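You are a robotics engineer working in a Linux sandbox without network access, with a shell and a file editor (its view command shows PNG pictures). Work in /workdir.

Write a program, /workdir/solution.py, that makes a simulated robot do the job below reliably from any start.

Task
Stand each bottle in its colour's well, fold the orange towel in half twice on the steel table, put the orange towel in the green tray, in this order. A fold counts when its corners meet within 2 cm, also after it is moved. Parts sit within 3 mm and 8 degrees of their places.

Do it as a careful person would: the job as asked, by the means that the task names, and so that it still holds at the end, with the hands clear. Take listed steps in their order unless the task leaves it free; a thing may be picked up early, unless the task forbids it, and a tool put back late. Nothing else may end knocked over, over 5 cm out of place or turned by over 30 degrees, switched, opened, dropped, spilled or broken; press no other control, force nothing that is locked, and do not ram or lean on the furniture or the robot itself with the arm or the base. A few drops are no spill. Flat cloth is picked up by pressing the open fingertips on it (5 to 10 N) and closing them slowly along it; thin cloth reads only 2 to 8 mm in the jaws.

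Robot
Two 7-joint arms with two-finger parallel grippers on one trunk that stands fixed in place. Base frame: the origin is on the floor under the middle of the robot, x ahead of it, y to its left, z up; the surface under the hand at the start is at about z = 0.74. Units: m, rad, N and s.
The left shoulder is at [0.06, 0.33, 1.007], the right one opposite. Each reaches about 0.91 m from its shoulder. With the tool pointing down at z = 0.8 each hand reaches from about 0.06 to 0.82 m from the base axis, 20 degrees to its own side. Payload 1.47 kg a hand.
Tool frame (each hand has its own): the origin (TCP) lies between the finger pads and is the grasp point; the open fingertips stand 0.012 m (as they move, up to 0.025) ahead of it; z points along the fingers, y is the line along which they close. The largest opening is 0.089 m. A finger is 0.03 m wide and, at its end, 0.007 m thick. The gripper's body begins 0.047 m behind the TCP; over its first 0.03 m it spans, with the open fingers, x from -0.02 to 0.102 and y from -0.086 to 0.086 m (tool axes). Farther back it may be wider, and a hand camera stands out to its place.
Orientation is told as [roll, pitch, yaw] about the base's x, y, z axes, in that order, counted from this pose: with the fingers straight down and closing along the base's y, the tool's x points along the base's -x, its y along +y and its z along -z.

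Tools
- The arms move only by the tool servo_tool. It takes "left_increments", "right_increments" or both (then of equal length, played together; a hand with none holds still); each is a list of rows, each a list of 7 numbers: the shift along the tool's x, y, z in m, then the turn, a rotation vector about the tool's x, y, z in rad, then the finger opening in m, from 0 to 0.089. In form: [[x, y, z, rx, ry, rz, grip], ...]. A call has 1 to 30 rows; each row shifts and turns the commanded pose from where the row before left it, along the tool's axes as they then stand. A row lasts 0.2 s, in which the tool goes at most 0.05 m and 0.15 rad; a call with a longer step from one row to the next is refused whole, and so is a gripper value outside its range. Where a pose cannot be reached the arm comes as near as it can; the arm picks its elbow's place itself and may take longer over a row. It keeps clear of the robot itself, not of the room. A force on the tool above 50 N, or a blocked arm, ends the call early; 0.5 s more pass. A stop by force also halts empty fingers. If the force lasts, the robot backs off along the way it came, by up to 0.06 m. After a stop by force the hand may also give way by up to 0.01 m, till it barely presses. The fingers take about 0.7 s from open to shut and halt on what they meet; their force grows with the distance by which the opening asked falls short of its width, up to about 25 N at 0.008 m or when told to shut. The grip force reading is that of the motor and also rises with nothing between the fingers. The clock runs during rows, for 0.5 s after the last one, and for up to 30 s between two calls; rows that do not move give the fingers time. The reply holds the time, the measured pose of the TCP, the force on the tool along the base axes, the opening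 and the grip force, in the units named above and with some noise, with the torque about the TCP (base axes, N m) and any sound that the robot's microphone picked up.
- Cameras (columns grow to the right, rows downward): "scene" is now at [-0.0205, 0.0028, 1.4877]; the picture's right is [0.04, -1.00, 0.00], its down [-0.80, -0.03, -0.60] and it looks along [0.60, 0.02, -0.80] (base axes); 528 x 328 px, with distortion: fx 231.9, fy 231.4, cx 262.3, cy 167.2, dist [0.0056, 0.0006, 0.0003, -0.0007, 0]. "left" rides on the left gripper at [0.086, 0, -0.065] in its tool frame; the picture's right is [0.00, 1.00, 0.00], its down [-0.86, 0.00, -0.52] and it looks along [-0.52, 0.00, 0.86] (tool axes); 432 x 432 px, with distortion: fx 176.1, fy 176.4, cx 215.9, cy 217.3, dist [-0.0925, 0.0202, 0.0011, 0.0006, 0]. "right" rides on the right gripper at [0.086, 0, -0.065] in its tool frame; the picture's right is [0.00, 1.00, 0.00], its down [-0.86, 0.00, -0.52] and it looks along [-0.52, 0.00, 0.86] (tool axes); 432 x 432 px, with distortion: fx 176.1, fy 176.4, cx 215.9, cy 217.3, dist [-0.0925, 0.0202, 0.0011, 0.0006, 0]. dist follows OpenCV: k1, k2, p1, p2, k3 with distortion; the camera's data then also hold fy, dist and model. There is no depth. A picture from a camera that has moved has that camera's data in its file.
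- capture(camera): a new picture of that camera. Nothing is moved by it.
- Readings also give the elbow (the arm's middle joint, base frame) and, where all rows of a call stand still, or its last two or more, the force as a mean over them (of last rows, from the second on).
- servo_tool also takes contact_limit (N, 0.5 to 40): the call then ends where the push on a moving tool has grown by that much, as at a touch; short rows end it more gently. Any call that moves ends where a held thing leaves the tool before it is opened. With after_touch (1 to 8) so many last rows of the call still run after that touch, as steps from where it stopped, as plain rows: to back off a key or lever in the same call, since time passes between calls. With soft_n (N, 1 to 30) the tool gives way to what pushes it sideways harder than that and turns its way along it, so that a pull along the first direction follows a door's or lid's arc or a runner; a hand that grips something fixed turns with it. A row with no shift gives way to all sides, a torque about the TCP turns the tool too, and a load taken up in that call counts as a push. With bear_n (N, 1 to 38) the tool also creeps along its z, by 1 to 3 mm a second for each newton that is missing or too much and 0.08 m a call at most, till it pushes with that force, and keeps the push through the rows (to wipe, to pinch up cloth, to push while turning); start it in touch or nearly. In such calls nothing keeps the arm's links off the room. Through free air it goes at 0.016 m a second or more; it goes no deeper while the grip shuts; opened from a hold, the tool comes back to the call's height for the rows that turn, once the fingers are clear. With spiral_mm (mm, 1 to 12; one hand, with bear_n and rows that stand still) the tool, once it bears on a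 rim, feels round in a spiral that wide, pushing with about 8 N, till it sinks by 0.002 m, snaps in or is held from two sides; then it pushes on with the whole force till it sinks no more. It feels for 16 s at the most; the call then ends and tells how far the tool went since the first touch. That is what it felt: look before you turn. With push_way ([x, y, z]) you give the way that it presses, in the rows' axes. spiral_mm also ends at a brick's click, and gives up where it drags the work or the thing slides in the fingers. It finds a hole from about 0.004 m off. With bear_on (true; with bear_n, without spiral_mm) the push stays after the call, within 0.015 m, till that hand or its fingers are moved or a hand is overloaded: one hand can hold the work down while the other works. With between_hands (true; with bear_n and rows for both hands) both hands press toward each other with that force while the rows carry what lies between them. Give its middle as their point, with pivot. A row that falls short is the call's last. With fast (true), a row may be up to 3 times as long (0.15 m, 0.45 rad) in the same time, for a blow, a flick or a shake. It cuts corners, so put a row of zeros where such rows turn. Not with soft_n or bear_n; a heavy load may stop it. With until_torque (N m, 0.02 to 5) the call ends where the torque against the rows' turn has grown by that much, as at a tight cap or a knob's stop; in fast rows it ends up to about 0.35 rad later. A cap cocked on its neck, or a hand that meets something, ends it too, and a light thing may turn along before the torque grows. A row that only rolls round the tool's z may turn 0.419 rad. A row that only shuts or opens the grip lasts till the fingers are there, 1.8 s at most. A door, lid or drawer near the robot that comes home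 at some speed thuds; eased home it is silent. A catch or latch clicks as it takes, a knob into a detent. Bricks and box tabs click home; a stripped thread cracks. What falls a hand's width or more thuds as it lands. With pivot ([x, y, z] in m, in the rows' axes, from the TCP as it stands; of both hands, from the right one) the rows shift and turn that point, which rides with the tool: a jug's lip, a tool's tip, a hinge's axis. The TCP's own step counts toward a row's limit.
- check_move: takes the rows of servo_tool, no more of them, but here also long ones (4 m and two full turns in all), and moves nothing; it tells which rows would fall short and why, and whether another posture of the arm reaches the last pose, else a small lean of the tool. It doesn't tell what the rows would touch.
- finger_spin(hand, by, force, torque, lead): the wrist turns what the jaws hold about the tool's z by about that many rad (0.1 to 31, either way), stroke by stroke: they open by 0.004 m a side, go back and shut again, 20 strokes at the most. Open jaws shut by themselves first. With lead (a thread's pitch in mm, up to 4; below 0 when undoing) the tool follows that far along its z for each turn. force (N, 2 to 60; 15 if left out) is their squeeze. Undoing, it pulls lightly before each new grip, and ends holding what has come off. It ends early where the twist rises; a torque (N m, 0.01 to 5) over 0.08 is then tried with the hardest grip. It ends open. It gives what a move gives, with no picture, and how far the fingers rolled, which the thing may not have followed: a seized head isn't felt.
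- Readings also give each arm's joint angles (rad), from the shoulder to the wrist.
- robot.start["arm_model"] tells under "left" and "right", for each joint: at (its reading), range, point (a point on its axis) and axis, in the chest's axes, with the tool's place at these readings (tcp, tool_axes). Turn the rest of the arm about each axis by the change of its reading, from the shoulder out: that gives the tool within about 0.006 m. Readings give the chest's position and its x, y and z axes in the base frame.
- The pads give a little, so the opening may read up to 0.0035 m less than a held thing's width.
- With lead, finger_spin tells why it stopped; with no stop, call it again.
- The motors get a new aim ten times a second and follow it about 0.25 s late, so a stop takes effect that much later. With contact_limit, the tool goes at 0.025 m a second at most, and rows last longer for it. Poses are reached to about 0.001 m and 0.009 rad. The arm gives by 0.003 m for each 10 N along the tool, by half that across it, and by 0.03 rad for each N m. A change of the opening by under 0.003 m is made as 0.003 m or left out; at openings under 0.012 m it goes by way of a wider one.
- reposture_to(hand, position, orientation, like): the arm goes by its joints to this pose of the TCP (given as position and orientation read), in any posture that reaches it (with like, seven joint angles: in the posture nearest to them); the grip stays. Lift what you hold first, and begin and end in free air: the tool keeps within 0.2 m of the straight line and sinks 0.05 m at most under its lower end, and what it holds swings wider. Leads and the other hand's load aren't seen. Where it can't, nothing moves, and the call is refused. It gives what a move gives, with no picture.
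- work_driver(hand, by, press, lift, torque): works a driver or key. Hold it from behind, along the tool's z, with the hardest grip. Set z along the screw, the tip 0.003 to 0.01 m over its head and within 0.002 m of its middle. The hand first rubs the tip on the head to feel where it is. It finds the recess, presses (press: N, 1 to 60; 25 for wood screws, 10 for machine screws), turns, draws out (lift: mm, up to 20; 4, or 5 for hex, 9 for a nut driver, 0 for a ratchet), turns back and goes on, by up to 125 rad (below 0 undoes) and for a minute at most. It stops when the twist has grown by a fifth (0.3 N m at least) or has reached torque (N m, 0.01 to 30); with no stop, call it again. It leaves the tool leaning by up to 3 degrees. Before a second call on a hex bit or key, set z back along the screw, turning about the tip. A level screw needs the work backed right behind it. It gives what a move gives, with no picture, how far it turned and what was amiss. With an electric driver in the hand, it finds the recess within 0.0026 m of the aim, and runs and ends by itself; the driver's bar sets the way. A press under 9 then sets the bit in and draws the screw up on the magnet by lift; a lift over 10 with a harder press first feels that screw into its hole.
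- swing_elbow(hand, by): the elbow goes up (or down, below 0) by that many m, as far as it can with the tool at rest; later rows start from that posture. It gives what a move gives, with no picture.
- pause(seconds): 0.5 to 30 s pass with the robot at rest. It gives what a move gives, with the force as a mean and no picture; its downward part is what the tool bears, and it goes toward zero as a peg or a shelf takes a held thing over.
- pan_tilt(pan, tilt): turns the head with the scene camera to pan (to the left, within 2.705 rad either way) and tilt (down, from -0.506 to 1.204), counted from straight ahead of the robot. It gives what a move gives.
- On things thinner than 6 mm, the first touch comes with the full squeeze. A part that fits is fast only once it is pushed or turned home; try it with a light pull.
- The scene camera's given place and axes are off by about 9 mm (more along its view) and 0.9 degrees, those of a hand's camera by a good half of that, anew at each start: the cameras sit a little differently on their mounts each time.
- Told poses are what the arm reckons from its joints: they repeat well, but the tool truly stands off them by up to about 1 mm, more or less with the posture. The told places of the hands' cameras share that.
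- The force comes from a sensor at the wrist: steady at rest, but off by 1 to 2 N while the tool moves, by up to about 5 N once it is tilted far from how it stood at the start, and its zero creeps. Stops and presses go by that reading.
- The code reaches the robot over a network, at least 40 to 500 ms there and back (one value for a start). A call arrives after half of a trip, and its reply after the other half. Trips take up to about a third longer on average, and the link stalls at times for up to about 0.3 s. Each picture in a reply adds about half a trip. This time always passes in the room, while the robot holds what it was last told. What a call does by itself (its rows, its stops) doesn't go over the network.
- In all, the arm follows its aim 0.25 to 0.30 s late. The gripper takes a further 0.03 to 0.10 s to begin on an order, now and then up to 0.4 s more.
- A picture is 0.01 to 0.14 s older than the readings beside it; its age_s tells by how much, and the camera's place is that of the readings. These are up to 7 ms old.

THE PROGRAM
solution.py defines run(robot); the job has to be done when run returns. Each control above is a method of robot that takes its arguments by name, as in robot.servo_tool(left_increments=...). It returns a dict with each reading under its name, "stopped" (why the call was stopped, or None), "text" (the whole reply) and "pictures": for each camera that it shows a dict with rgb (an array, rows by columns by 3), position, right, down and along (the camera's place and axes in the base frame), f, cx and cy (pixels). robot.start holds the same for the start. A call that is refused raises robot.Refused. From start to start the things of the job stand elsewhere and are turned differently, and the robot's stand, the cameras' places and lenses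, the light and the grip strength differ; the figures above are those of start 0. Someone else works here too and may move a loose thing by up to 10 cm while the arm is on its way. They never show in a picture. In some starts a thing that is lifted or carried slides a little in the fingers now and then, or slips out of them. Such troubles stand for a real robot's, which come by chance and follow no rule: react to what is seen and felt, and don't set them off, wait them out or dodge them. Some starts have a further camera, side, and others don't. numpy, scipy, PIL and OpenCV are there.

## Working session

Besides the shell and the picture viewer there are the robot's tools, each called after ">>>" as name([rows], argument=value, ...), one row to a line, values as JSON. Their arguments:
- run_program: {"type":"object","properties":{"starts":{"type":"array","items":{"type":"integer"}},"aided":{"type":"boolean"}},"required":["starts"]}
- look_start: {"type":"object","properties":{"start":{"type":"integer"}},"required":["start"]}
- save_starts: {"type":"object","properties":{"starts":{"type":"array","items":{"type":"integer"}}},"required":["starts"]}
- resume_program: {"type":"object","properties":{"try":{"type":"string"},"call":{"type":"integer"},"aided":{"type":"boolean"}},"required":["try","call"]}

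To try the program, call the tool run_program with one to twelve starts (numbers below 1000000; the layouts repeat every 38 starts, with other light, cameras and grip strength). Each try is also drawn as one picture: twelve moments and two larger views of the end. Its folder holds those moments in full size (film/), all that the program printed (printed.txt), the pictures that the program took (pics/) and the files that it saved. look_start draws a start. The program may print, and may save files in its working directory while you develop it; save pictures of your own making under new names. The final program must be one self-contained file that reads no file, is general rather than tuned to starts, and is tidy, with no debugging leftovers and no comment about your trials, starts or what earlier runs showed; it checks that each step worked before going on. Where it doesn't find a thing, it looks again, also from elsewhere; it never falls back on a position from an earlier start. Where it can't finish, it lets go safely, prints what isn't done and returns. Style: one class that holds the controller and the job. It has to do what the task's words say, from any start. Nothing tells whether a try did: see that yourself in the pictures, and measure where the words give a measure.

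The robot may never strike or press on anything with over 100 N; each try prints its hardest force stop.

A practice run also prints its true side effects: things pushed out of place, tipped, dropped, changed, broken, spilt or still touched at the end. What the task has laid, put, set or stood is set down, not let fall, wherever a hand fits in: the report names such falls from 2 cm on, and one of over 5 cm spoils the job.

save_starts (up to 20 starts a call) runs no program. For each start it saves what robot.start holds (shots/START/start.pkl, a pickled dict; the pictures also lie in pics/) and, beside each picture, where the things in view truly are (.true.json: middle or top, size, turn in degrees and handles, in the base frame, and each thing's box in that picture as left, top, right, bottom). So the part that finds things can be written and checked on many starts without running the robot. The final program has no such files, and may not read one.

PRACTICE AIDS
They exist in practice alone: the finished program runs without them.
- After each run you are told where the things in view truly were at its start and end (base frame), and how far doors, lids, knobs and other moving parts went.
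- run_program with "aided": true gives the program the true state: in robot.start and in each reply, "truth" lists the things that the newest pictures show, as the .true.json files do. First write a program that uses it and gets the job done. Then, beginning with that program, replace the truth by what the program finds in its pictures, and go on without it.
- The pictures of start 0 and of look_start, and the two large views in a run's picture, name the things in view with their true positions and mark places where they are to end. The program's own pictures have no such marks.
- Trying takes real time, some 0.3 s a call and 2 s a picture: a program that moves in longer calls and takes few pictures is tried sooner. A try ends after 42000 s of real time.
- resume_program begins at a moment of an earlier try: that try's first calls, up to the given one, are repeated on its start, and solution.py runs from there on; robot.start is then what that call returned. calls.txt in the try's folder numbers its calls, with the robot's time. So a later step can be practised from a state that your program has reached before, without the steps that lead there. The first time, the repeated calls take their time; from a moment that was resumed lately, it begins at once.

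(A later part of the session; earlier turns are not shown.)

```bash
cd /workdir; cat src/c_*.py src/d_*.py
```

```text
# ---------------------------------------------------------------- the bottles

def edge_strength(view, points, tangents, blur):
    """How strong an edge runs along each tangent, from 0 to 1, and whether the point is in sight."""
    if blur not in view.masks:
        smooth = cv2.GaussianBlur(np.sqrt(view.rgb + 0.02), (0, 0), blur)
        dx, dy = (cv2.Sobel(smooth, -1, *way, ksize=1) * np.hypot(blur, 1) for way in ((1, 0), (0, 1)))
        view.masks[blur] = (dx * dx).sum(2), (dx * dy).sum(2), (dy * dy).sum(2)
    pixels = project(view, points)
    a, b = np.moveaxis(project(view, points + 0.0005 * tangents) - pixels, -1, 0)
    xx, xy, yy = (sample(image, pixels) for image in view.masks[blur])
    across = (b * b * xx - 2 * a * b * xy + a * a * yy) / (a * a + b * b + 1e-12)
    strength = np.sqrt(np.maximum(2 * across - xx - yy, 0))
    return strength / (strength + 0.25), sample(view.clear, pixels)


def facing(view, k, feet, axes):
    """For each bottle three rows: its axis, across it, and toward the camera; and how much from the side it is seen."""
    sight = view.at - feet - axes * HEIGHT[k] / 2
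    across = np.cross(sight / np.linalg.norm(sight, axis=1, keepdims=True), axes)
    sidelong = np.linalg.norm(across, axis=1)
    across /= sidelong[:, None] + 1e-9
    return np.stack([axes + 0 * across, across, np.cross(axes, across)], 1), sidelong


def contour_score(view, k, feet, axes, blur):
    """How well the edges of bottle k show in each of these poses; about 1 at best."""
    r, h = RADIUS[k], HEIGHT[k]
    bands = [(t, r) for t in (0.0, LABEL, h - 0.026)[:1 if k == WHITE else 3]] + [(h - 0.015, CAP[k])]
    marks = [(t, radius, angle, 1) for t, radius in bands for angle in np.linspace(-1.1, 1.1, 7)]
    marks += [(h, CAP[k], angle, 1) for angle in np.pi + np.linspace(-1.3, 1.3, 11)]
    flanks = [(t, r) for t in np.linspace(0.004, h - 0.026, 4)] + [(h - 0.008, CAP[k]), (h - 0.004, CAP[k])]
    marks += [(t, radius, angle, 0) for t, radius in flanks for angle in (-1.4, 1.4)]
    t, radius, angle, curved = np.array(marks).T
    frames = facing(view, k, feet, axes)[0]
    points = feet[:, None] + np.c_[t, radius * np.sin(angle), radius * np.cos(angle)] @ frames
    tangents = np.c_[1 - curved, curved * np.cos(angle), -curved * np.sin(angle)] @ frames
    strength, seen = edge_strength(view, points, tangents, blur)
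    return ((strength - 0.2) * seen).mean(1) / 0.4


def bottle_match(view, k, feet, frames):
    """How well one view shows bottle k; each frame's rows are its axis, across it, and toward the camera."""
    r, h = RADIUS[k], HEIGHT[k]

    def seen(name, points):
        return sample(mask(view, name), project(view, feet[:, None] + np.array(points) @ frames)).mean(1)

    def band(heights, radius=r):
        return [[t, s * radius, np.sqrt(1 - s * s) * radius] for t in heights for s in (-0.7, 0, 0.7)]

    def beside(heights, radius=r, sides=(-1, 1)):
        return [[t, s * (radius + gap), 0] for t in heights for s in sides for gap in (0.002, 0.004)]

    foot, shoulder, label = [0.003, 0.013, 0.023], [h - 0.023, h - 0.018], [0.031, h - 0.030]
    around = [beside([h - 0.008, h], 0.8 * r + 0.001, [side]) for side in (-1, 1)]
    around += [band(shoulder), [[h + 0.004, s * 0.5 * r, -0.8 * r - 0.003] for s in (-1, 0, 1)]]
    cap = seen("dark", band([h - 0.010, h - 0.005], 0.8 * r)) - np.max([seen("dark", p) for p in around], 0)
    if k == WHITE:
        body = shoulder + label + foot[1:]
        printed = np.min([seen("paper", beside(foot + label, r + 0.003, [side])) for side in (-1, 1)], 0)
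        return (cap * (0.5 + 0.5 * seen("white", band(body))) * (1 - printed) + 0.3 * seen("white", band(body))
                - 0.3 * seen("white", beside(body)) - seen("tinted", band(shoulder + foot)))
    name = NAMES[k]
    return (0.3 * cap + 0.45 * seen(name, band(foot)) + 0.35 * seen(name, band(shoulder))
            - 0.15 * seen(name, band(label + [-0.004])) - 0.4 * seen(name, beside(foot + shoulder)))


def bottle_score(views, k, feet, axes, least_weight, edges):
    """How well bottle k, with its foot at `feet` and its axis along `axes`, explains the views; about 1 at best."""
    total, weights = 0, 0
    for view in views:
        frames, sidelong = facing(view, k, feet, axes)
        ends = project(view, feet[:, None] + np.array([[0, 0, RADIUS[k]], [HEIGHT[k], 0, 0]]) @ frames)
        weight = sample(view.clear, ends).min(1) * ramp(sidelong, 0.05, 0.5)
        match = bottle_match(view, k, feet, frames)
        if edges:
            match = 0.7 * match + 0.5 * contour_score(view, k, feet, axes, 1.2)
        total, weights = total + weight * match, weights + weight
    return total / np.maximum(weights, least_weight)


def find_bottle(views, k, spots, lying=False, least_weight=2.2):
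    """The best pose of bottle k over these spots of the table, standing or lying: (score, foot, axis)."""
    name, mark = ("dark", HEIGHT[k] - 0.006) if k == WHITE else (NAMES[k], 0.013)
    marks = spots + UP * (RADIUS[k] if lying else mark)
    marks = marks[np.max([sample(mask(view, name), project(view, marks)) for view in views], 0) > 0.3]
    if not len(marks):
        return -1.0, None, None
    yaws = np.linspace(0, 2 * np.pi, 24, endpoint=False) if lying else [0.0]
    poses = np.c_[np.repeat(marks, len(yaws), 0), np.tile(yaws, len(marks))]

    def placed(poses):
        axes = np.c_[np.cos(poses[:, 3]), np.sin(poses[:, 3]), 0 * poses[:, 3]] if lying else UP + 0 * poses[:, :3]
        return poses[:, :3] - axes * mark, axes

    moves = grid([-1, 0, 1], [-1, 0, 1], [0], [-20, 0, 20] if lying else [0]).reshape(-1, 4)
    poses = poses[np.argsort(-bottle_score(views, k, *placed(poses), least_weight, False))[:400]]
    for step, kept in ((0.003, 12), (0.002, 6), (0.001, 3), (0.001, 1), (0.0005, 1), (0.00025, 1)):
        poses = poses[np.argsort(-bottle_score(views, k, *placed(poses), least_weight, True))[:kept]]
        poses = np.unique((poses[:, None] + moves * step).reshape(-1, 4).round(6), axis=0)
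    scores = bottle_score(views, k, *placed(poses), least_weight, True)
    feet, axes = placed(poses)
    return scores.max(), feet[scores.argmax()], axes[scores.argmax()]


def fit_standing(view, k, foot):
    """The place near `foot` at which the edges of standing bottle k fit best: (score, foot)."""
    feet = foot + grid(*[np.arange(-0.012, 0.0121, 0.002)] * 2, [0.0]).reshape(-1, 3)
    moves = grid([-1, 0, 1], [-1, 0, 1], [0]).reshape(-1, 3) / 1000
    for step, blur, kept in ((1, 1.5, 12), (1, 0.8, 8), (0.5, 0.8, 4), (0.5, 0.8, 2), (0.25, 0.8, 2), (0.25, 0.8, 1)):
        feet = feet[np.argsort(-contour_score(view, k, feet, UP, blur))[:kept]]
        feet = np.unique((feet[:, None] + moves * step).reshape(-1, 3).round(6), axis=0)
    scores = contour_score(view, k, feet, UP, 0.8)
    return scores.max(), feet[scores.argmax()]


def shows_seated(view, k, floor):
    """Whether bottle k stands on the floor of its well: it hides the dark hole, and its edges are where they belong."""
    hole = project(view, floor + UP * WELL_DEPTH + circle(8) * 0.4 * RADIUS[k])
    return sample(view.value, hole).mean() > 0.55 and contour_score(view, k, floor[None], UP, 0.8)[0] > 0.33

# ---------------------------------------------------------------- the towel and the tray

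def outline(view, name, z, rack, least=0.004):
    """The rectangle round the largest patch of this colour on the table, seen on the plane at height z.

    Its axis u points away from the robot and v to the left; `whole` tells that no part of it is out of sight.
    Its corners are the patch's own: near right, far right, far left and near left.
    """
    step = 0.002
    plane = grid(rack[0] + np.arange(-0.45, 0.25, step), rack[1] + np.arange(-0.63, 0.63, step), [z])[:, :, 0]
    pixels = project(view, plane)
    seen = sample(view.clear - (name != "towel") * mask(view, "towel"), pixels)
    patch = sample(mask(view, name), pixels) > 0.5 * np.maximum(seen, 0.5)
    patch = cv2.morphologyEx(patch.astype(np.uint8), cv2.MORPH_OPEN, np.ones((2, 2)), anchor=(1, 1))
    contours = cv2.findContours(patch, cv2.RETR_EXTERNAL, cv2.CHAIN_APPROX_NONE)[0]
    contour = max(contours, key=lambda c: cv2.contourArea(cv2.convexHull(c)), default=None)
    if contour is None or cv2.contourArea(cv2.convexHull(contour)) * step ** 2 < least:
        return None
    columns, rows = contour[:, 0].T
    border = plane[rows, columns]
    hidden = maximum_filter(seen < 0.5, 7)[rows, columns]
    angle = wrap(-np.radians(cv2.minAreaRect(contour)[2]), np.pi / 2)
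    for _ in range(2):
        u, v = level(angle), level(angle + np.pi / 2)
        local = border @ np.array([u, v]).T
        low, high = np.percentile(local, [4, 96], axis=0)
        middle, size = (low + high) / 2, high - low
        local -= middle
        side = (abs(local) - size / 2).argmax(1)
        sign = np.sign(local[np.arange(len(side)), side])
        along = local[np.arange(len(side)), 1 - side] * (1 - 2 * side)
        terms = np.c_[side == 0, side == 1, (side == 0) * sign, (side == 1) * sign, -along]
        shown = ~hidden if (~hidden).sum() > 20 else hidden
        gaps = local[np.arange(len(side)), side] - sign * size[side] / 2
        change = robust_solve(terms[shown], gaps[shown], 0.003)[0]
        centre = at((middle[0] + change[0]) * u + (middle[1] + change[1]) * v, TABLE)
        size, angle = size + 2 * change[2:4] + step, angle + change[4]
    u, v = level(angle), level(angle + np.pi / 2)
    corners = np.array([at(border[np.argmax(border @ way)], TABLE) for way in (-u - v, u - v, u + v, v - u)])
    return SimpleNamespace(centre=centre, u=u, v=v, size=size, border=border, corners=corners,
                           whole=hidden.mean() < 0.03, fill=cv2.contourArea(contour) * step ** 2 / size.prod())


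def towel_edge(view, point, outward, thickness, span=0.03):
    """The point of the towel's edge on the line through `point` along `outward`; None if it isn't seen."""
    offsets = np.arange(-span, span + 1e-9, 0.0005)
    lines = at(point, TABLE + thickness) + np.outer(np.linspace(-0.012, 0.012, 7), np.cross(UP, outward))
    pixels = project(view, lines[:, None] + outward * offsets[:, None])
    orange = sample(mask(view, "towel"), pixels) > 0.5
    last = len(offsets) - 1 - orange[:, ::-1].argmax(1)
    near = abs(np.arange(len(offsets)) - last[:, None]) <= 10
    redness = np.where(near, sample(view.rgb[..., 0] - view.rgb[..., 2], pixels), np.nan)
    half = (np.nanmax(redness, 1) + np.nanmin(redness, 1)) / 2
    found = offsets[last] + ((redness > half[:, None]).sum(1) - 10.5) * 0.0005
    good = (last > 10) & (last < len(offsets) - 11) & (np.where(near, sample(view.clear, pixels), 1).min(1) > 0.5)
    return at(point + outward * np.median(found[good]), TABLE) if good.sum() >= 3 else None


def towel_end(view, end, u, outward, inset):
    """The point near `end` on an end of the folded towel that lies `inset` from its open side, which is toward u."""
    side = towel_edge(view, end + u * inset - outward * 0.035, u, 0.004)
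    return None if side is None else towel_edge(view, side + outward * 0.035 - u * inset, outward, 0.004)
```

```bash
cd /workdir; cat src/e_*.py; sed -n 1,170p src/f_*.py
```

```text
class Job:
    """The controller and the job."""

    def __init__(self, robot):
        self.robot = robot
        self.state = robot.start
        self.arms = robot.start["arm_model"]
        self.chest = np.array(robot.start["chest position"], float)
        self.width = {hand: min(OPEN, robot.start[hand + "_width"]) for hand in HANDS}
        self.mounts = {hand: np.zeros(6) for hand in HANDS}
        self.rack = self.tray = self.towel = None
        self.bottles = {}       # foot and axis of each bottle that has been found
        self.seated = set()
        self.knocks = 0
        self.undone = ["standing the bottles in their wells", "folding the towel", "putting the towel in the tray"]

    # ------------------------------------------------------------ moving

    def pose(self, hand):
        axes = Rotation.from_euler("xyz", self.state[hand + "_orientation"]).as_matrix() @ DOWNWARD
        return np.array(self.state[hand + "_position"], float), axes

    def note(self, reply):
        """Keep a call's readings, and give up if the arms run into something again and again."""
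        self.state = reply
        if any(words in (reply["stopped"] or "") for words in ("passed its limit", "blocked")):
            self.knocks += 1
            if self.knocks == 3:
                raise RuntimeError("the arms keep meeting something")

    def play(self, rows, **options):
        """Play rows for one hand or both; returns why they were stopped, or None."""
        for first in range(0, max(map(len, rows.values())), 30):
            part = {hand: each[first:first + 30] for hand, each in rows.items()}
            self.note(self.robot.servo_tool(**{hand + "_increments": part[hand] for hand in part}, **options))
            self.width.update({hand: part[hand][-1][6] for hand in part})
            if self.state["stopped"]:
                break
        return self.state["stopped"]

    def follow(self, paths, width=None, speed=0.045, spin=0.145, rest=0, **options):
        """Lead each hand through its list of poses, in step; returns why the move was stopped, or None."""
        widths = {hand: self.width[hand] if width is None else width for hand in paths}
        now = {hand: self.pose(hand) for hand in paths}
        rows = {hand: [] for hand in paths}
        for goals in zip(*paths.values()):
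            legs = [(hand, now[hand], goal, *swing_between(hand, now[hand], goal)) for hand, goal in zip(paths, goals)]
            count = 1 + int(max(max(np.linalg.norm(goal[0] - start[0]) / speed,
                                    np.linalg.norm(UP * swing + start[1] @ tilt) / spin)
                                for _, start, goal, swing, tilt in legs))
            for hand, start, goal, swing, tilt in legs:
                for s in np.arange(1, count + 1) / count:
                    pose = start[0] + (goal[0] - start[0]) * s, turn(UP * swing * s) @ start[1] @ turn(tilt * s)
                    rows[hand].append(row(now[hand], pose, widths[hand]))
                    now[hand] = pose
        return self.play({hand: rows[hand] + still(widths[hand], rest) for hand in paths}, **options)

    def move(self, hand, *poses, **options):
        return self.follow({hand: poses}, **options)

    def is_at(self, hand, pose, within=0.008):
        place, axes = self.pose(hand)
        return np.linalg.norm(place - pose[0]) < within and np.linalg.norm(turn_vector(axes.T @ pose[1])) < 0.05

    def go(self, hand, *poses, **options):
        """Move through free air and make sure of the arrival; returns whether the hand got there."""
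        if self.move(hand, *poses, **options):
            return False
        return self.is_at(hand, poses[-1]) or (not self.move(hand, poses[-1], **options) and self.is_at(hand, poses[-1]))

    def rise(self, hand, z=CARRY + 0.04, **options):
        place, axes = self.pose(hand)
        return place[2] > z - 0.005 or not self.move(hand, (at(place, z), axes), **options)

    def fingers(self, hands, width, rest=3, **options):
        return self.play({hand: still(width, rest) for hand in hands}, **options)

    def joints_for(self, hand, pose):
        return inverse(self.arms[hand], hand, pose[0] - self.chest, pose[1])

    def reaches(self, hand, *poses, spare=0.012):
        """Whether the arm reaches all these poses without stretching out or folding up."""
        for place, axes in poses:
            wrist = place - axes[:, 2] * 0.25
            across = max(place[1], wrist[1]) if hand == "right" else -min(place[1], wrist[1])
            wrist = wrist - SHOULDER[hand]
            if (np.linalg.norm(wrist) > 0.76 or np.hypot(*wrist[:2]) < 0.17 or across > ACROSS
                    or self.joints_for(hand, (place + unit(wrist) * spare, axes)) is None):
                return False
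        return True

    def reposture(self, hand, pose):
        """Go to a pose high over the table by the joints, ending with the elbow up."""
        joints = self.joints_for(hand, pose)
        like = {} if joints is None else {"like": joints.tolist()}
        orientation = Rotation.from_matrix(pose[1] @ DOWNWARD).as_euler("xyz").tolist()
        try:
            self.note(self.robot.reposture_to(hand=hand, position=pose[0].tolist(), orientation=orientation, **like))
        except self.robot.Refused:
            self.move(hand, pose)

    def lane(self, place):
        """The nearest place at which a hand can travel and turn well clear of the bottles and of the card behind them."""
        return np.array([min(place[0], self.rack[0] - 0.14), place[1], max(place[2], CARRY + 0.1)])

    def travel(self, hand, goal, **options):
        """Bring a hand to the lane in front of a goal; it goes by the joints, since rows let the elbow wander."""
        place, axes = self.pose(hand)
        poses = [(at(place, self.lane(place)[2]), axes), (self.lane(place), axes)]
        if np.linalg.norm(poses[1][0] - place) > 0.005 or options:
            self.move(hand, *poses, **options)
        self.reposture(hand, (self.lane(goal[0]), goal[1]))

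    def park(self, hand):
        pose = PARK[hand], tool(0, 0.2)
        if not self.is_at(hand, pose, 0.02):
            self.travel(hand, pose)

    # ------------------------------------------------------------ looking

    def look(self, hand):
        picture = self.robot.capture(camera=hand)["pictures"][hand]
        view = new_view(picture, hand, self.pose(hand), self.state[hand + "_width"])
        return balance(mounted(view, self.mounts[hand]))

    def look_from(self, hand, x, y, head=0.0, lean=LOOK_DOWN, z=1.0):
        """A picture from about this place, drawn into the range that suits the arm."""
        offset = at([x, y], 0) - at(SHOULDER[hand], 0)
        place = at(SHOULDER[hand] + unit(offset) * np.clip(np.linalg.norm(offset), 0.32, 0.66), z)
        pose = place, tool(head, lean)
        self.travel(hand, pose)
        self.move(hand, pose, width=OPEN, rest=1)
        return self.look(hand)

    def find_the_rack(self):
        views = []
        for hand, x, y in (("right", 0.42, -0.35), ("left", 0.36, 0.38)):
            self.reposture(hand, (np.array([x, y, 1.02]), tool(0, LOOK_DOWN)))
            views.append(self.look(hand))
        self.rack, rings = find_rack(views)
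        for y in (0.0, -0.2, 0.15):
            if rings >= 3:
                break
            views.append(self.look_from("right", 0.5, y, z=1.06))
            self.rack, rings = find_rack(views)
        if rings < 2:
            raise RuntimeError("the rack was not found")
        self.tray = self.find_patch("tray", TRAY_RIM, TRAY, views[0])

    def find_patch(self, name, z, size, view=None):
        """The outline of the tray or the towel, all of it in sight; the right hand looks until it has it."""
        aim = self.rack[:3] - (0.15, 0.4, 0) if name == "tray" else self.rack[:3] - (0.22, 0, 0)
        found = None
        for shift in ((0, 0), (0.03, 0.05), (-0.03, -0.1), (0.05, 0.15)):
            if view is None:
                self.park("left")
                view = self.look_from("right", aim[0] - 0.16 + shift[0], aim[1] + shift[1], z=1.05)
            patch, view = outline(view, name, z, self.rack), None
            if patch and patch.whole and (size is None or abs(patch.size - size).max() < 0.03):
                return patch
            if patch:
                aim, found = patch.centre, patch
        if found is None:
            raise RuntimeError(f"the {name} was not found")
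        return found

    def calibrate_cameras(self):
        """Look at the rings from four sides with each hand, to learn how its camera sits."""
        views = []
        for _ in range(2):
            for hand in ("right", "left"):
                self.park(other(hand))
                toward = at(self.rack[:3] - SHOULDER[hand], 0)
                way, mirror = unit(toward), 1 if hand == "left" else -1
                for back, z, spin, lean, tilt in ((0.16, 0.98, -1.6, 0.45, 0.25), (0.10, 0.99, 0, 0.7, 0),
                                                  (0.16, 0.98, 1.6, 0.1, 0.25), (0.3, 1.1, 0, LOOK_DOWN, 0)):
                    axes = tilted(tool(bearing(way) + mirror * spin, lean), way, tilt)
                    camera = at(SHOULDER[hand] + way * min(np.linalg.norm(toward) - back, 0.66), z)
                    self.move(hand, (camera - axes @ CAMERA, axes), width=OPEN, rest=1)
                    views.append(self.look(hand))
            self.rack, self.mounts, support = calibrate(views, self.rack, self.mounts)
            if min(support.values()) >= 8:
                return
        raise RuntimeError("the wells could not be made out")

    # ------------------------------------------------------------ finding the bottles

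    def table_spots(self, step):
        """Places on the table, apart from the rack and what stands behind it."""
        offsets = grid(np.arange(0.01 - TABLE_FRONT, 0.25, step), np.arange(-TABLE_SIDE, TABLE_SIDE, step)).reshape(-1, 2)
        offsets = offsets[(offsets[:, 0] < -0.04) | (abs(offsets[:, 1]) > 0.2)]
        return np.c_[self.rack[:2] + offsets, np.full(len(offsets), TABLE)]

    def survey_bottles(self, thorough=False):
        """Look from more and more places until all bottles outside the wells are found; if thorough, from all."""
        x, y = self.rack[:2]
        rounds = ([("left", x - 0.20, y + 0.22, 0.7), ("left", 0.36, y + 0.40, 0.0),
                   ("left", x - 0.25, y + 0.55, -0.7), ("left", x - 0.05, y + 0.47, 0.0, 0.1)],
                  [("left", x - 0.30, y + 0.05, 0.0), ("left", x - 0.16, y + 0.15, -0.6, 0.2),
                   ("left", x - 0.30, y + 0.25, -1.2)],
                  [("right", x - 0.30, y - 0.10, 0.3), ("right", x - 0.30, y - 0.40, 0.0),
                   ("right", x - 0.16, y - 0.25, 0.0, 0.1)])
        self.bottles = {k: self.bottles[k] for k in self.seated}
        spots, views = self.table_spots(0.004), []
        for places in rounds:
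            self.park(other(places[0][0]))
            views += [self.look_from(*place) for place in places]
            if places is rounds[-1]:
                top = grid(np.arange(-0.032, 0.033, 0.004), np.arange(-0.2, 0.2, 0.004), [0.0]).reshape(-1, 3)
                spots = np.vstack([spots, self.rack[:3] + top])
            elif thorough:
                continue
            for k in sorted(set(range(7)) - set(self.bottles), key=lambda k: k == WHITE):
                free = spots
                for foot, _ in self.bottles.values():
                    free = free[np.hypot(*(free - foot).T[:2]) > 0.02]
                found = find_bottle(views, k, free)
                if found[0] < 0.75:
                    found = max(found, find_bottle(views, k, free, lying=True), key=lambda each: each[0])
                if found[0] > 0.45:
                    self.bottles[k] = found[1:]
            if len(self.bottles) == 7:
                break

    def empty_wells(self):
        """The wells in which no bottle is seen to stand, from any of three sides."""
        empty = set(range(7))
        self.park("left")
        for side in (0.0, -0.12, 0.12):
            view = self.look_from("right", self.rack[0] - 0.3, self.rack[1] + side, lean=LOOK_DOWN + 0.2, z=0.96)
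            empty = {k for k in empty if k not in self.seated or not shows_seated(view, k, self.well_floor(k))}
            if not empty & self.seated:
                break
        return empty

    # ------------------------------------------------------------ choosing a grasp

    def obstacles(self, without):
        points = [bottle_surface(k, *self.bottles[k]) for k in self.bottles if k != without]
        corners = self.tray.centre + grid([-0.5, 0.5], [-0.5, 0.5]).reshape(-1, 2)[[0, 1, 3, 2, 0]] @ (
            self.tray.size[:, None] * [self.tray.u, self.tray.v])
        rim = [np.linspace(at(a, TRAY_RIM), at(b, TRAY_RIM), 20) for a, b in zip(corners, corners[1:])]
        return np.vstack(points + rim)

    def awkwardness(self, hand, pose, width, obstacles):
        """What speaks against a hand pose: little room to the things round it, or a wrist turned far."""
        place, axes = pose
        boxes = hand_boxes(width)
        room = box_distance(((obstacles - place) @ axes)[:, None], boxes[:, 0], boxes[:, 1]).min()
        corners = place + box_corners(boxes) @ axes.T - at(self.rack, TABLE)
        rack = box_distance(corners, np.array([-0.04, -0.2, -0.1]), np.array([0.035, 0.2, RACK_TOP - TABLE])).min()
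        # The card behind the rack is a tent whose front leans back.
        card = np.minimum(corners[:, 0] - 0.02 - 0.36 * corners[:, 2], 0.36 - abs(corners[:, 1])).max()
        swing = abs(wrap(bearing(axes[:, 1]) + np.pi / 2 - bearing(place - SHOULDER[hand])))
        if room < 0.001 or rack < 0 or corners[:, 2].min() < 0 or swing > 2.5:
            return np.inf
        return 2 * ramp(room, 0.012, 0.001) ** 2 + 60 * max(card, 0) + 0.1 * swing

    def best_stance(self, hand, poses, width, obstacles):
        """The least awkward of these poses that the arm reaches, also raised: (cost, pose), or (inf, None)."""
        costs = [self.awkwardness(hand, pose, width, obstacles) for pose in poses]
        for i in np.argsort(costs):
            place, axes = poses[i]
            if costs[i] < np.inf and self.reaches(hand, poses[i], (place + UP * (CARRY - TABLE), axes)):
                return costs[i], poses[i]
        return np.inf, None

    def stance_at(self, hand, k, foot, lean, depth=0.015, offset=None):
        """The best way for a leaning hand to be at bottle k standing on `foot`.

        The TCP is `depth` below the bottle's top, or the bottle is in the hand with its foot at `offset`.
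        """
        lowest = tip_reach(2 * RADIUS[k]) * np.cos(lean) + 0.016 * abs(np.sin(lean))
        height = max(HEIGHT[k] - depth, WELL_DEPTH + 0.003 + lowest)
        turns = [tool(head, lean) for head in np.radians(np.arange(0, 360, 15))]
        poses = [(foot + UP * height if offset is None else foot - axes @ offset, axes) for axes in turns]
        return self.best_stance(hand, poses, 2 * RADIUS[k] + 0.012, self.obstacles(k))

    def well_floor(self, k):
        return wells_of(self.rack)[k] - UP * WELL_DEPTH

    def ways_into_well(self, k):
        """Each hand and grip that can stand bottle k in its well, the best first: (cost, hand, grip)."""
        ways = [(self.stance_at(hand, k, self.well_floor(k), *grip)[0] + 1.2 * grip[0] + 0.8 * (grip[1] < 0.01), hand, grip)
                for hand in HANDS for grip in GRIPS]
        return sorted(way for way in ways if way[0] < np.inf)

    def direct_plan(self, k, foot, ways):
        """One hand takes bottle k from `foot` to its well: (cost, hand, grasp, None)."""
        best = (np.inf,)
        for at_well, hand, grip in ways:
            if at_well < best[0]:
                cost, grasp = self.stance_at(hand, k, foot, *grip)
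                if cost + at_well < best[0]:
                    best = cost + at_well, hand, grasp, None
        return best

    def shuts_out_neighbour(self, k):
        """Whether bottle k, once in its well, would leave no room to bring in a shorter neighbour."""
        before = self.bottles[k]
        self.bottles[k] = self.well_floor(k), UP
        shut = any(not self.ways_into_well(j) for j in {k - 1, k + 1} & set(range(7)) - self.seated if HEIGHT[j] < HEIGHT[k])
        self.bottles[k] = before
        return shut

    def free_spots(self, k, hand, room=0.045):
        """Bare places on the table where bottle k can be put down for a while, the handiest for this hand first."""
        spots = self.table_spots(0.02)
        offsets = spots - self.rack[:3]
        free = (offsets[:, 0] > 0.04 - TABLE_FRONT) & (offsets[:, 0] < -0.1) & (abs(offsets[:, 1]) < TABLE_SIDE - 0.08)
        for patch in (self.towel, self.tray):
            free &= (abs((spots - patch.centre) @ np.array([patch.u, patch.v]).T) - patch.size / 2).max(1) > 0.035
        spots = spots[free & (KDTree(self.obstacles(k)[:, :2]).query(spots[:, :2])[0] > room)]
        return spots[np.argsort(np.linalg.norm(spots - SHOULDER[hand] - 0.4 * AHEAD, axis=1))]

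    def staging_plan(self, k, ways):
        """Stand bottle k where it is easier to take to its well: (cost, hand, grasp, new foot and axis)."""
        foot, axis = self.bottles[k]
        handy = SHOULDER[ways[0][1]] + 0.4 * AHEAD
        spots = self.free_spots(k, ways[0][1])
        spots = spots[np.linalg.norm(spots - foot, axis=1) > 0.05 * axis[2]]
        best = (np.inf,)
        for hand in HANDS:
            if axis[2] > 0.7:
                grasps = [self.stance_at(hand, k, foot, lean) for lean in (0.0, 0.3, 0.6, -0.3)]
            else:
                grasps = [self.best_stance(hand, self.lying_grasps(k, side, lean), 2 * RADIUS[k] + 0.016, self.obstacles(k))
                          for side, lean in ((1, -0.5), (-1, 1.0), (1, -0.3), (-1, 0.9))]
            near = spots[np.linalg.norm(spots - SHOULDER[hand], axis=1) < 0.74]
            for order, (cost, grasp) in enumerate(grasps):
                if cost + 0.3 * order >= best[0]:
                    continue
                offset, upright = (foot - grasp[0]) @ grasp[1], axis @ grasp[1]
                for spot in near[:90:6]:
                    there = self.stance_at(hand, k, spot, np.arctan2(upright[0], -upright[2]), offset=offset)[0]
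                    if there < 1 and self.direct_plan(k, spot, ways)[0] < np.inf:
                        total = cost + there + 0.3 * order + np.linalg.norm(spot - handy)
                        best = min(best, (total, hand, grasp, (spot, UP)), key=lambda plan: plan[0])
                        break
        return best

    def turning_plan(self, k):
        """Lay lying bottle k down crosswise in the clear, to be stood up from there: (cost, hand, grasp, new foot and axis)."""
        obstacles, width = self.obstacles(k), 2 * RADIUS[k] + 0.016
        plans = [(np.inf,)]
        for hand in HANDS:
            poses = [pose for side in (1, -1) for lean in (0.0, 0.35, -0.35, 0.6, -0.6)
                     for pose in self.lying_grasps(k, side, lean, (0.5 * HEIGHT[k], 0.02, HEIGHT[k] - 0.015))]
            cost, grasp = self.best_stance(hand, poses, width, obstacles)
            spots = self.free_spots(k, "left", 0.085)[:60:4] if grasp else []
            for spot, axis in product(spots, (LEFT, -LEFT)):
                target = spot + UP * RADIUS[k] - axis * HEIGHT[k] / 2, axis
                if self.best_stance(hand, [moved_along(grasp, self.bottles[k], target)], width, obstacles)[0] < 1:
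                    plans.append((cost + 2, hand, grasp, target))
                    break
```

```bash
cd /workdir; sed -n 171,400p src/f_*.py
```

```text
        return min(plans, key=lambda plan: plan[0])

    def lying_grasps(self, k, side, lean, depths=(0.022, 0.03)):
        """Grasps across lying bottle k, with the camera toward its cap (side 1) or toward its foot (side -1)."""
        foot, axis = self.bottles[k]
        lowest = tip_reach(2 * RADIUS[k]) * np.cos(lean) + 0.0165 * abs(np.sin(lean))
        height = foot[2] - RADIUS[k] + lowest + 0.004
        return [(at(foot + axis * (HEIGHT[k] - depth), height), tool(bearing(side * axis), lean)) for depth in depths]

    def next_plan(self, tries):
        """Short bottles go first, as their neighbours in the rack would be in the way later: (k, plan)."""
        best = np.inf, None, None
        for rank, k in enumerate(sorted(set(self.bottles) - self.seated, key=lambda k: HEIGHT[k])):
            extra = 0.7 * rank + 0.5 * max(tries[k] - 2, 0)
            ways = self.ways_into_well(k) if tries[k] < 8 and extra < best[0] else []
            if not ways:
                continue
            standing = self.bottles[k][1][2] > 0.7
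            plan = self.direct_plan(k, self.bottles[k][0], ways) if standing else (np.inf,)
            cost = plan[0] - ways[0][0]
            if cost > 1.5:
                staging = self.staging_plan(k, ways)
                if not standing and (staging[0] == np.inf or tries[k] % 4 == 3):
                    staging = min(self.turning_plan(k), (staging[0] + 9, *staging[1:]), key=lambda each: each[0])
                if staging[0] + 1.0 + tries[k] < cost or cost == np.inf:
                    plan, cost = staging, staging[0]
            if cost + extra < best[0]:
                best = min(best, (cost + extra + 20 * self.shuts_out_neighbour(k), k, plan), key=lambda each: each[0])
        return best[1:]

    # ------------------------------------------------------------ handling a bottle

    def holds(self, hand, k):
        return abs(self.state[hand + "_width"] - 2 * RADIUS[k] + 0.001) < 0.004

    def bottle_under(self, hand, k):
        """Measure bottle k again from close above; returns whether it is still there."""
        foot, axis = self.bottles[k]
        view = self.look(hand)
        if axis[2] > 0.7:
            score, foot = fit_standing(view, k, foot)
        else:
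            spots = foot + axis * 0.013 + grid(*[np.arange(-0.012, 0.0121, 0.003)] * 2, [-RADIUS[k]]).reshape(-1, 3)
            if k == WHITE:
                spots = spots + axis * (HEIGHT[k] - 0.019)
            score, foot, axis = find_bottle([view], k, spots, lying=True, least_weight=0.01)
        if score < 0.45 or axis @ self.bottles[k][1] < 0.95:
            return False
        self.bottles[k] = foot, axis
        return True

    def take_bottle(self, hand, k, grasp):
        """Grasp and lift bottle k; returns its foot and axis in the tool's axes, or None."""
        foot, axis = self.bottles[k]
        standing = axis[2] > 0.7
        width = 2 * RADIUS[k] + (0.012 if standing else 0.016)

        def pose(z=None):
            """The grasp, moved along with the latest measure of the bottle."""
            place, axes = moved_along(grasp, (foot, axis), self.bottles[k])
            return place if z is None else at(place, z), axes

        self.park(other(hand))
        self.travel(hand, grasp)
        for z, opening in ((CARRY + 0.035, OPEN), (grasp[0][2] + 0.042, width))[:1 + standing]:
            if not (self.go(hand, pose(z), width=opening, speed=0.025, rest=1) and self.bottle_under(hand, k)):
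                return None
        if not standing and not self.go(hand, pose(grasp[0][2] + 0.06), width=width, speed=0.025):
            return None
        if self.move(hand, pose(grasp[0][2] + 0.035), pose(), speed=0.005, contact_limit=3):
            return None
        self.play({hand: still(2 * RADIUS[k] + 0.004, 2) + still(2 * RADIUS[k] - 0.002, 2) + still(0.0, 2)})
        if not self.holds(hand, k):
            self.fingers([hand], width + 0.006)
            return None
        (foot, axis), (place, axes) = self.bottles[k], self.pose(hand)
        self.move(hand, (place + UP * 0.01, axes), (place + UP * (CARRY - TABLE), axes), speed=0.025)
        return ((foot - place) @ axes * [1, 0, 1], axis @ axes) if self.holds(hand, k) else None

    def carry_bottle(self, hand, k, held, foot, axis=UP):
        """Bring the held bottle over `foot`, upright or lying along `axis`; returns the hand's axes there, or None."""
        (offset, upright), (place, axes) = held, self.pose(hand)
        if axis[2] > 0.7:
            pose = self.stance_at(hand, k, foot, np.arctan2(upright[0], -upright[2]), offset=offset)[1]
        else:
            pose = moved_along((place, axes), (place + axes @ offset, axes @ upright), (foot, axis))
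        if pose is None:
            return None
        goal = pose[0] + UP * (CARRY + 0.01 + RADIUS[k] * (1 - axis[2]) - foot[2]), pose[1]
        self.move(hand, (self.lane(place), axes), (self.lane(goal[0]), goal[1]), speed=0.025, spin=0.12)
        if self.holds(hand, k):
            self.travel(hand, goal)
        return goal[1] if self.holds(hand, k) and self.go(hand, goal, speed=0.025) and self.holds(hand, k) else None

    def let_go_bottle(self, hand, k):
        self.play({hand: still(2 * RADIUS[k] + 0.002, 2) + still(2 * RADIUS[k] + 0.012, 2)})
        place, axes = self.pose(hand)
        self.move(hand, (place + UP * 0.045, axes), (at(place, CARRY + 0.05), axes), speed=0.02)

    def set_down(self, hand, k, held, foot, axis=UP):
        """Set the held bottle down on the table."""
        axes = self.carry_bottle(hand, k, held, foot, axis)
        if axes is None:
            return False
        place = foot - axes @ held[0]
        self.move(hand, (place + UP * 0.035, axes), speed=0.025)
        self.move(hand, (place - UP * 0.015, axes), speed=0.003, contact_limit=2.5)
        if not self.holds(hand, k):
            return False
        self.let_go_bottle(hand, k)
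        self.bottles[k] = foot, axis
        return True

    def seat_bottle(self, hand, k, held):
        """Lower the held bottle into its well, feeling for the well if it meets the rim."""
        axes = self.carry_bottle(hand, k, held, self.well_floor(k))
        if axes is None:
            return False
        well, down = wells_of(self.rack)[k], (-UP @ axes).tolist()

        def sunk():
            place, turned = self.pose(hand)
            return RACK_TOP - (place + turned @ held[0])[2]

        self.move(hand, (well + UP * 0.03 - axes @ held[0], axes), speed=0.02, rest=1)
        self.move(hand, (well - UP * (WELL_DEPTH + 0.008) - axes @ held[0], axes), speed=0.004, contact_limit=3)
        if self.holds(hand, k) and sunk() < 0.006:
            self.fingers([hand], 0.0, bear_n=6, spiral_mm=5, push_way=down)
        if self.holds(hand, k):
            self.fingers([hand], 0.0, rest=5, bear_n=6, push_way=down)
        if not self.holds(hand, k) or sunk() < 0.014:
            return False
        self.let_go_bottle(hand, k)
        self.bottles[k] = self.well_floor(k), UP
        self.seated.add(k)
        return True

    def put_aside(self, hand, k, held):
        """Stand a bottle that is still in the hand on a free spot; returns whether it stands there."""
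        self.rise(hand, CARRY + 0.07, speed=0.025)
        for spot in self.free_spots(k, hand)[:60:4]:
            if not self.holds(hand, k):
                return False
            if self.set_down(hand, k, held, spot):
                return True
        raise RuntimeError(f"there is no room to put the {NAMES[k]} bottle down")

    def move_bottle(self, k, hand, grasp, target):
        """Take bottle k to its well, or to `target`; returns whether it is known where the bottle is afterwards."""
        held = self.take_bottle(hand, k, grasp)
        if held is None:
            return False
        placed = self.seat_bottle(hand, k, held) if target is None else self.set_down(hand, k, held, *target)
        return placed or (self.holds(hand, k) and self.put_aside(hand, k, held))

    def rack_the_bottles(self):
        tries = [0] * 7
        for attempt in range(3):
            self.survey_bottles(thorough=attempt > 0)
            k, plan = self.next_plan(tries)
            while plan:
                tries[k] += 1
                if not self.move_bottle(k, *plan[1:]):
                    self.park(plan[1])
                    self.survey_bottles(thorough=tries[k] > 2)
                k, plan = self.next_plan(tries)
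            empty = self.empty_wells()
            if not empty:
                return
            self.seated -= empty
        raise RuntimeError("these bottles are not in their wells: " + ", ".join(NAMES[k] for k in sorted(empty)))
```

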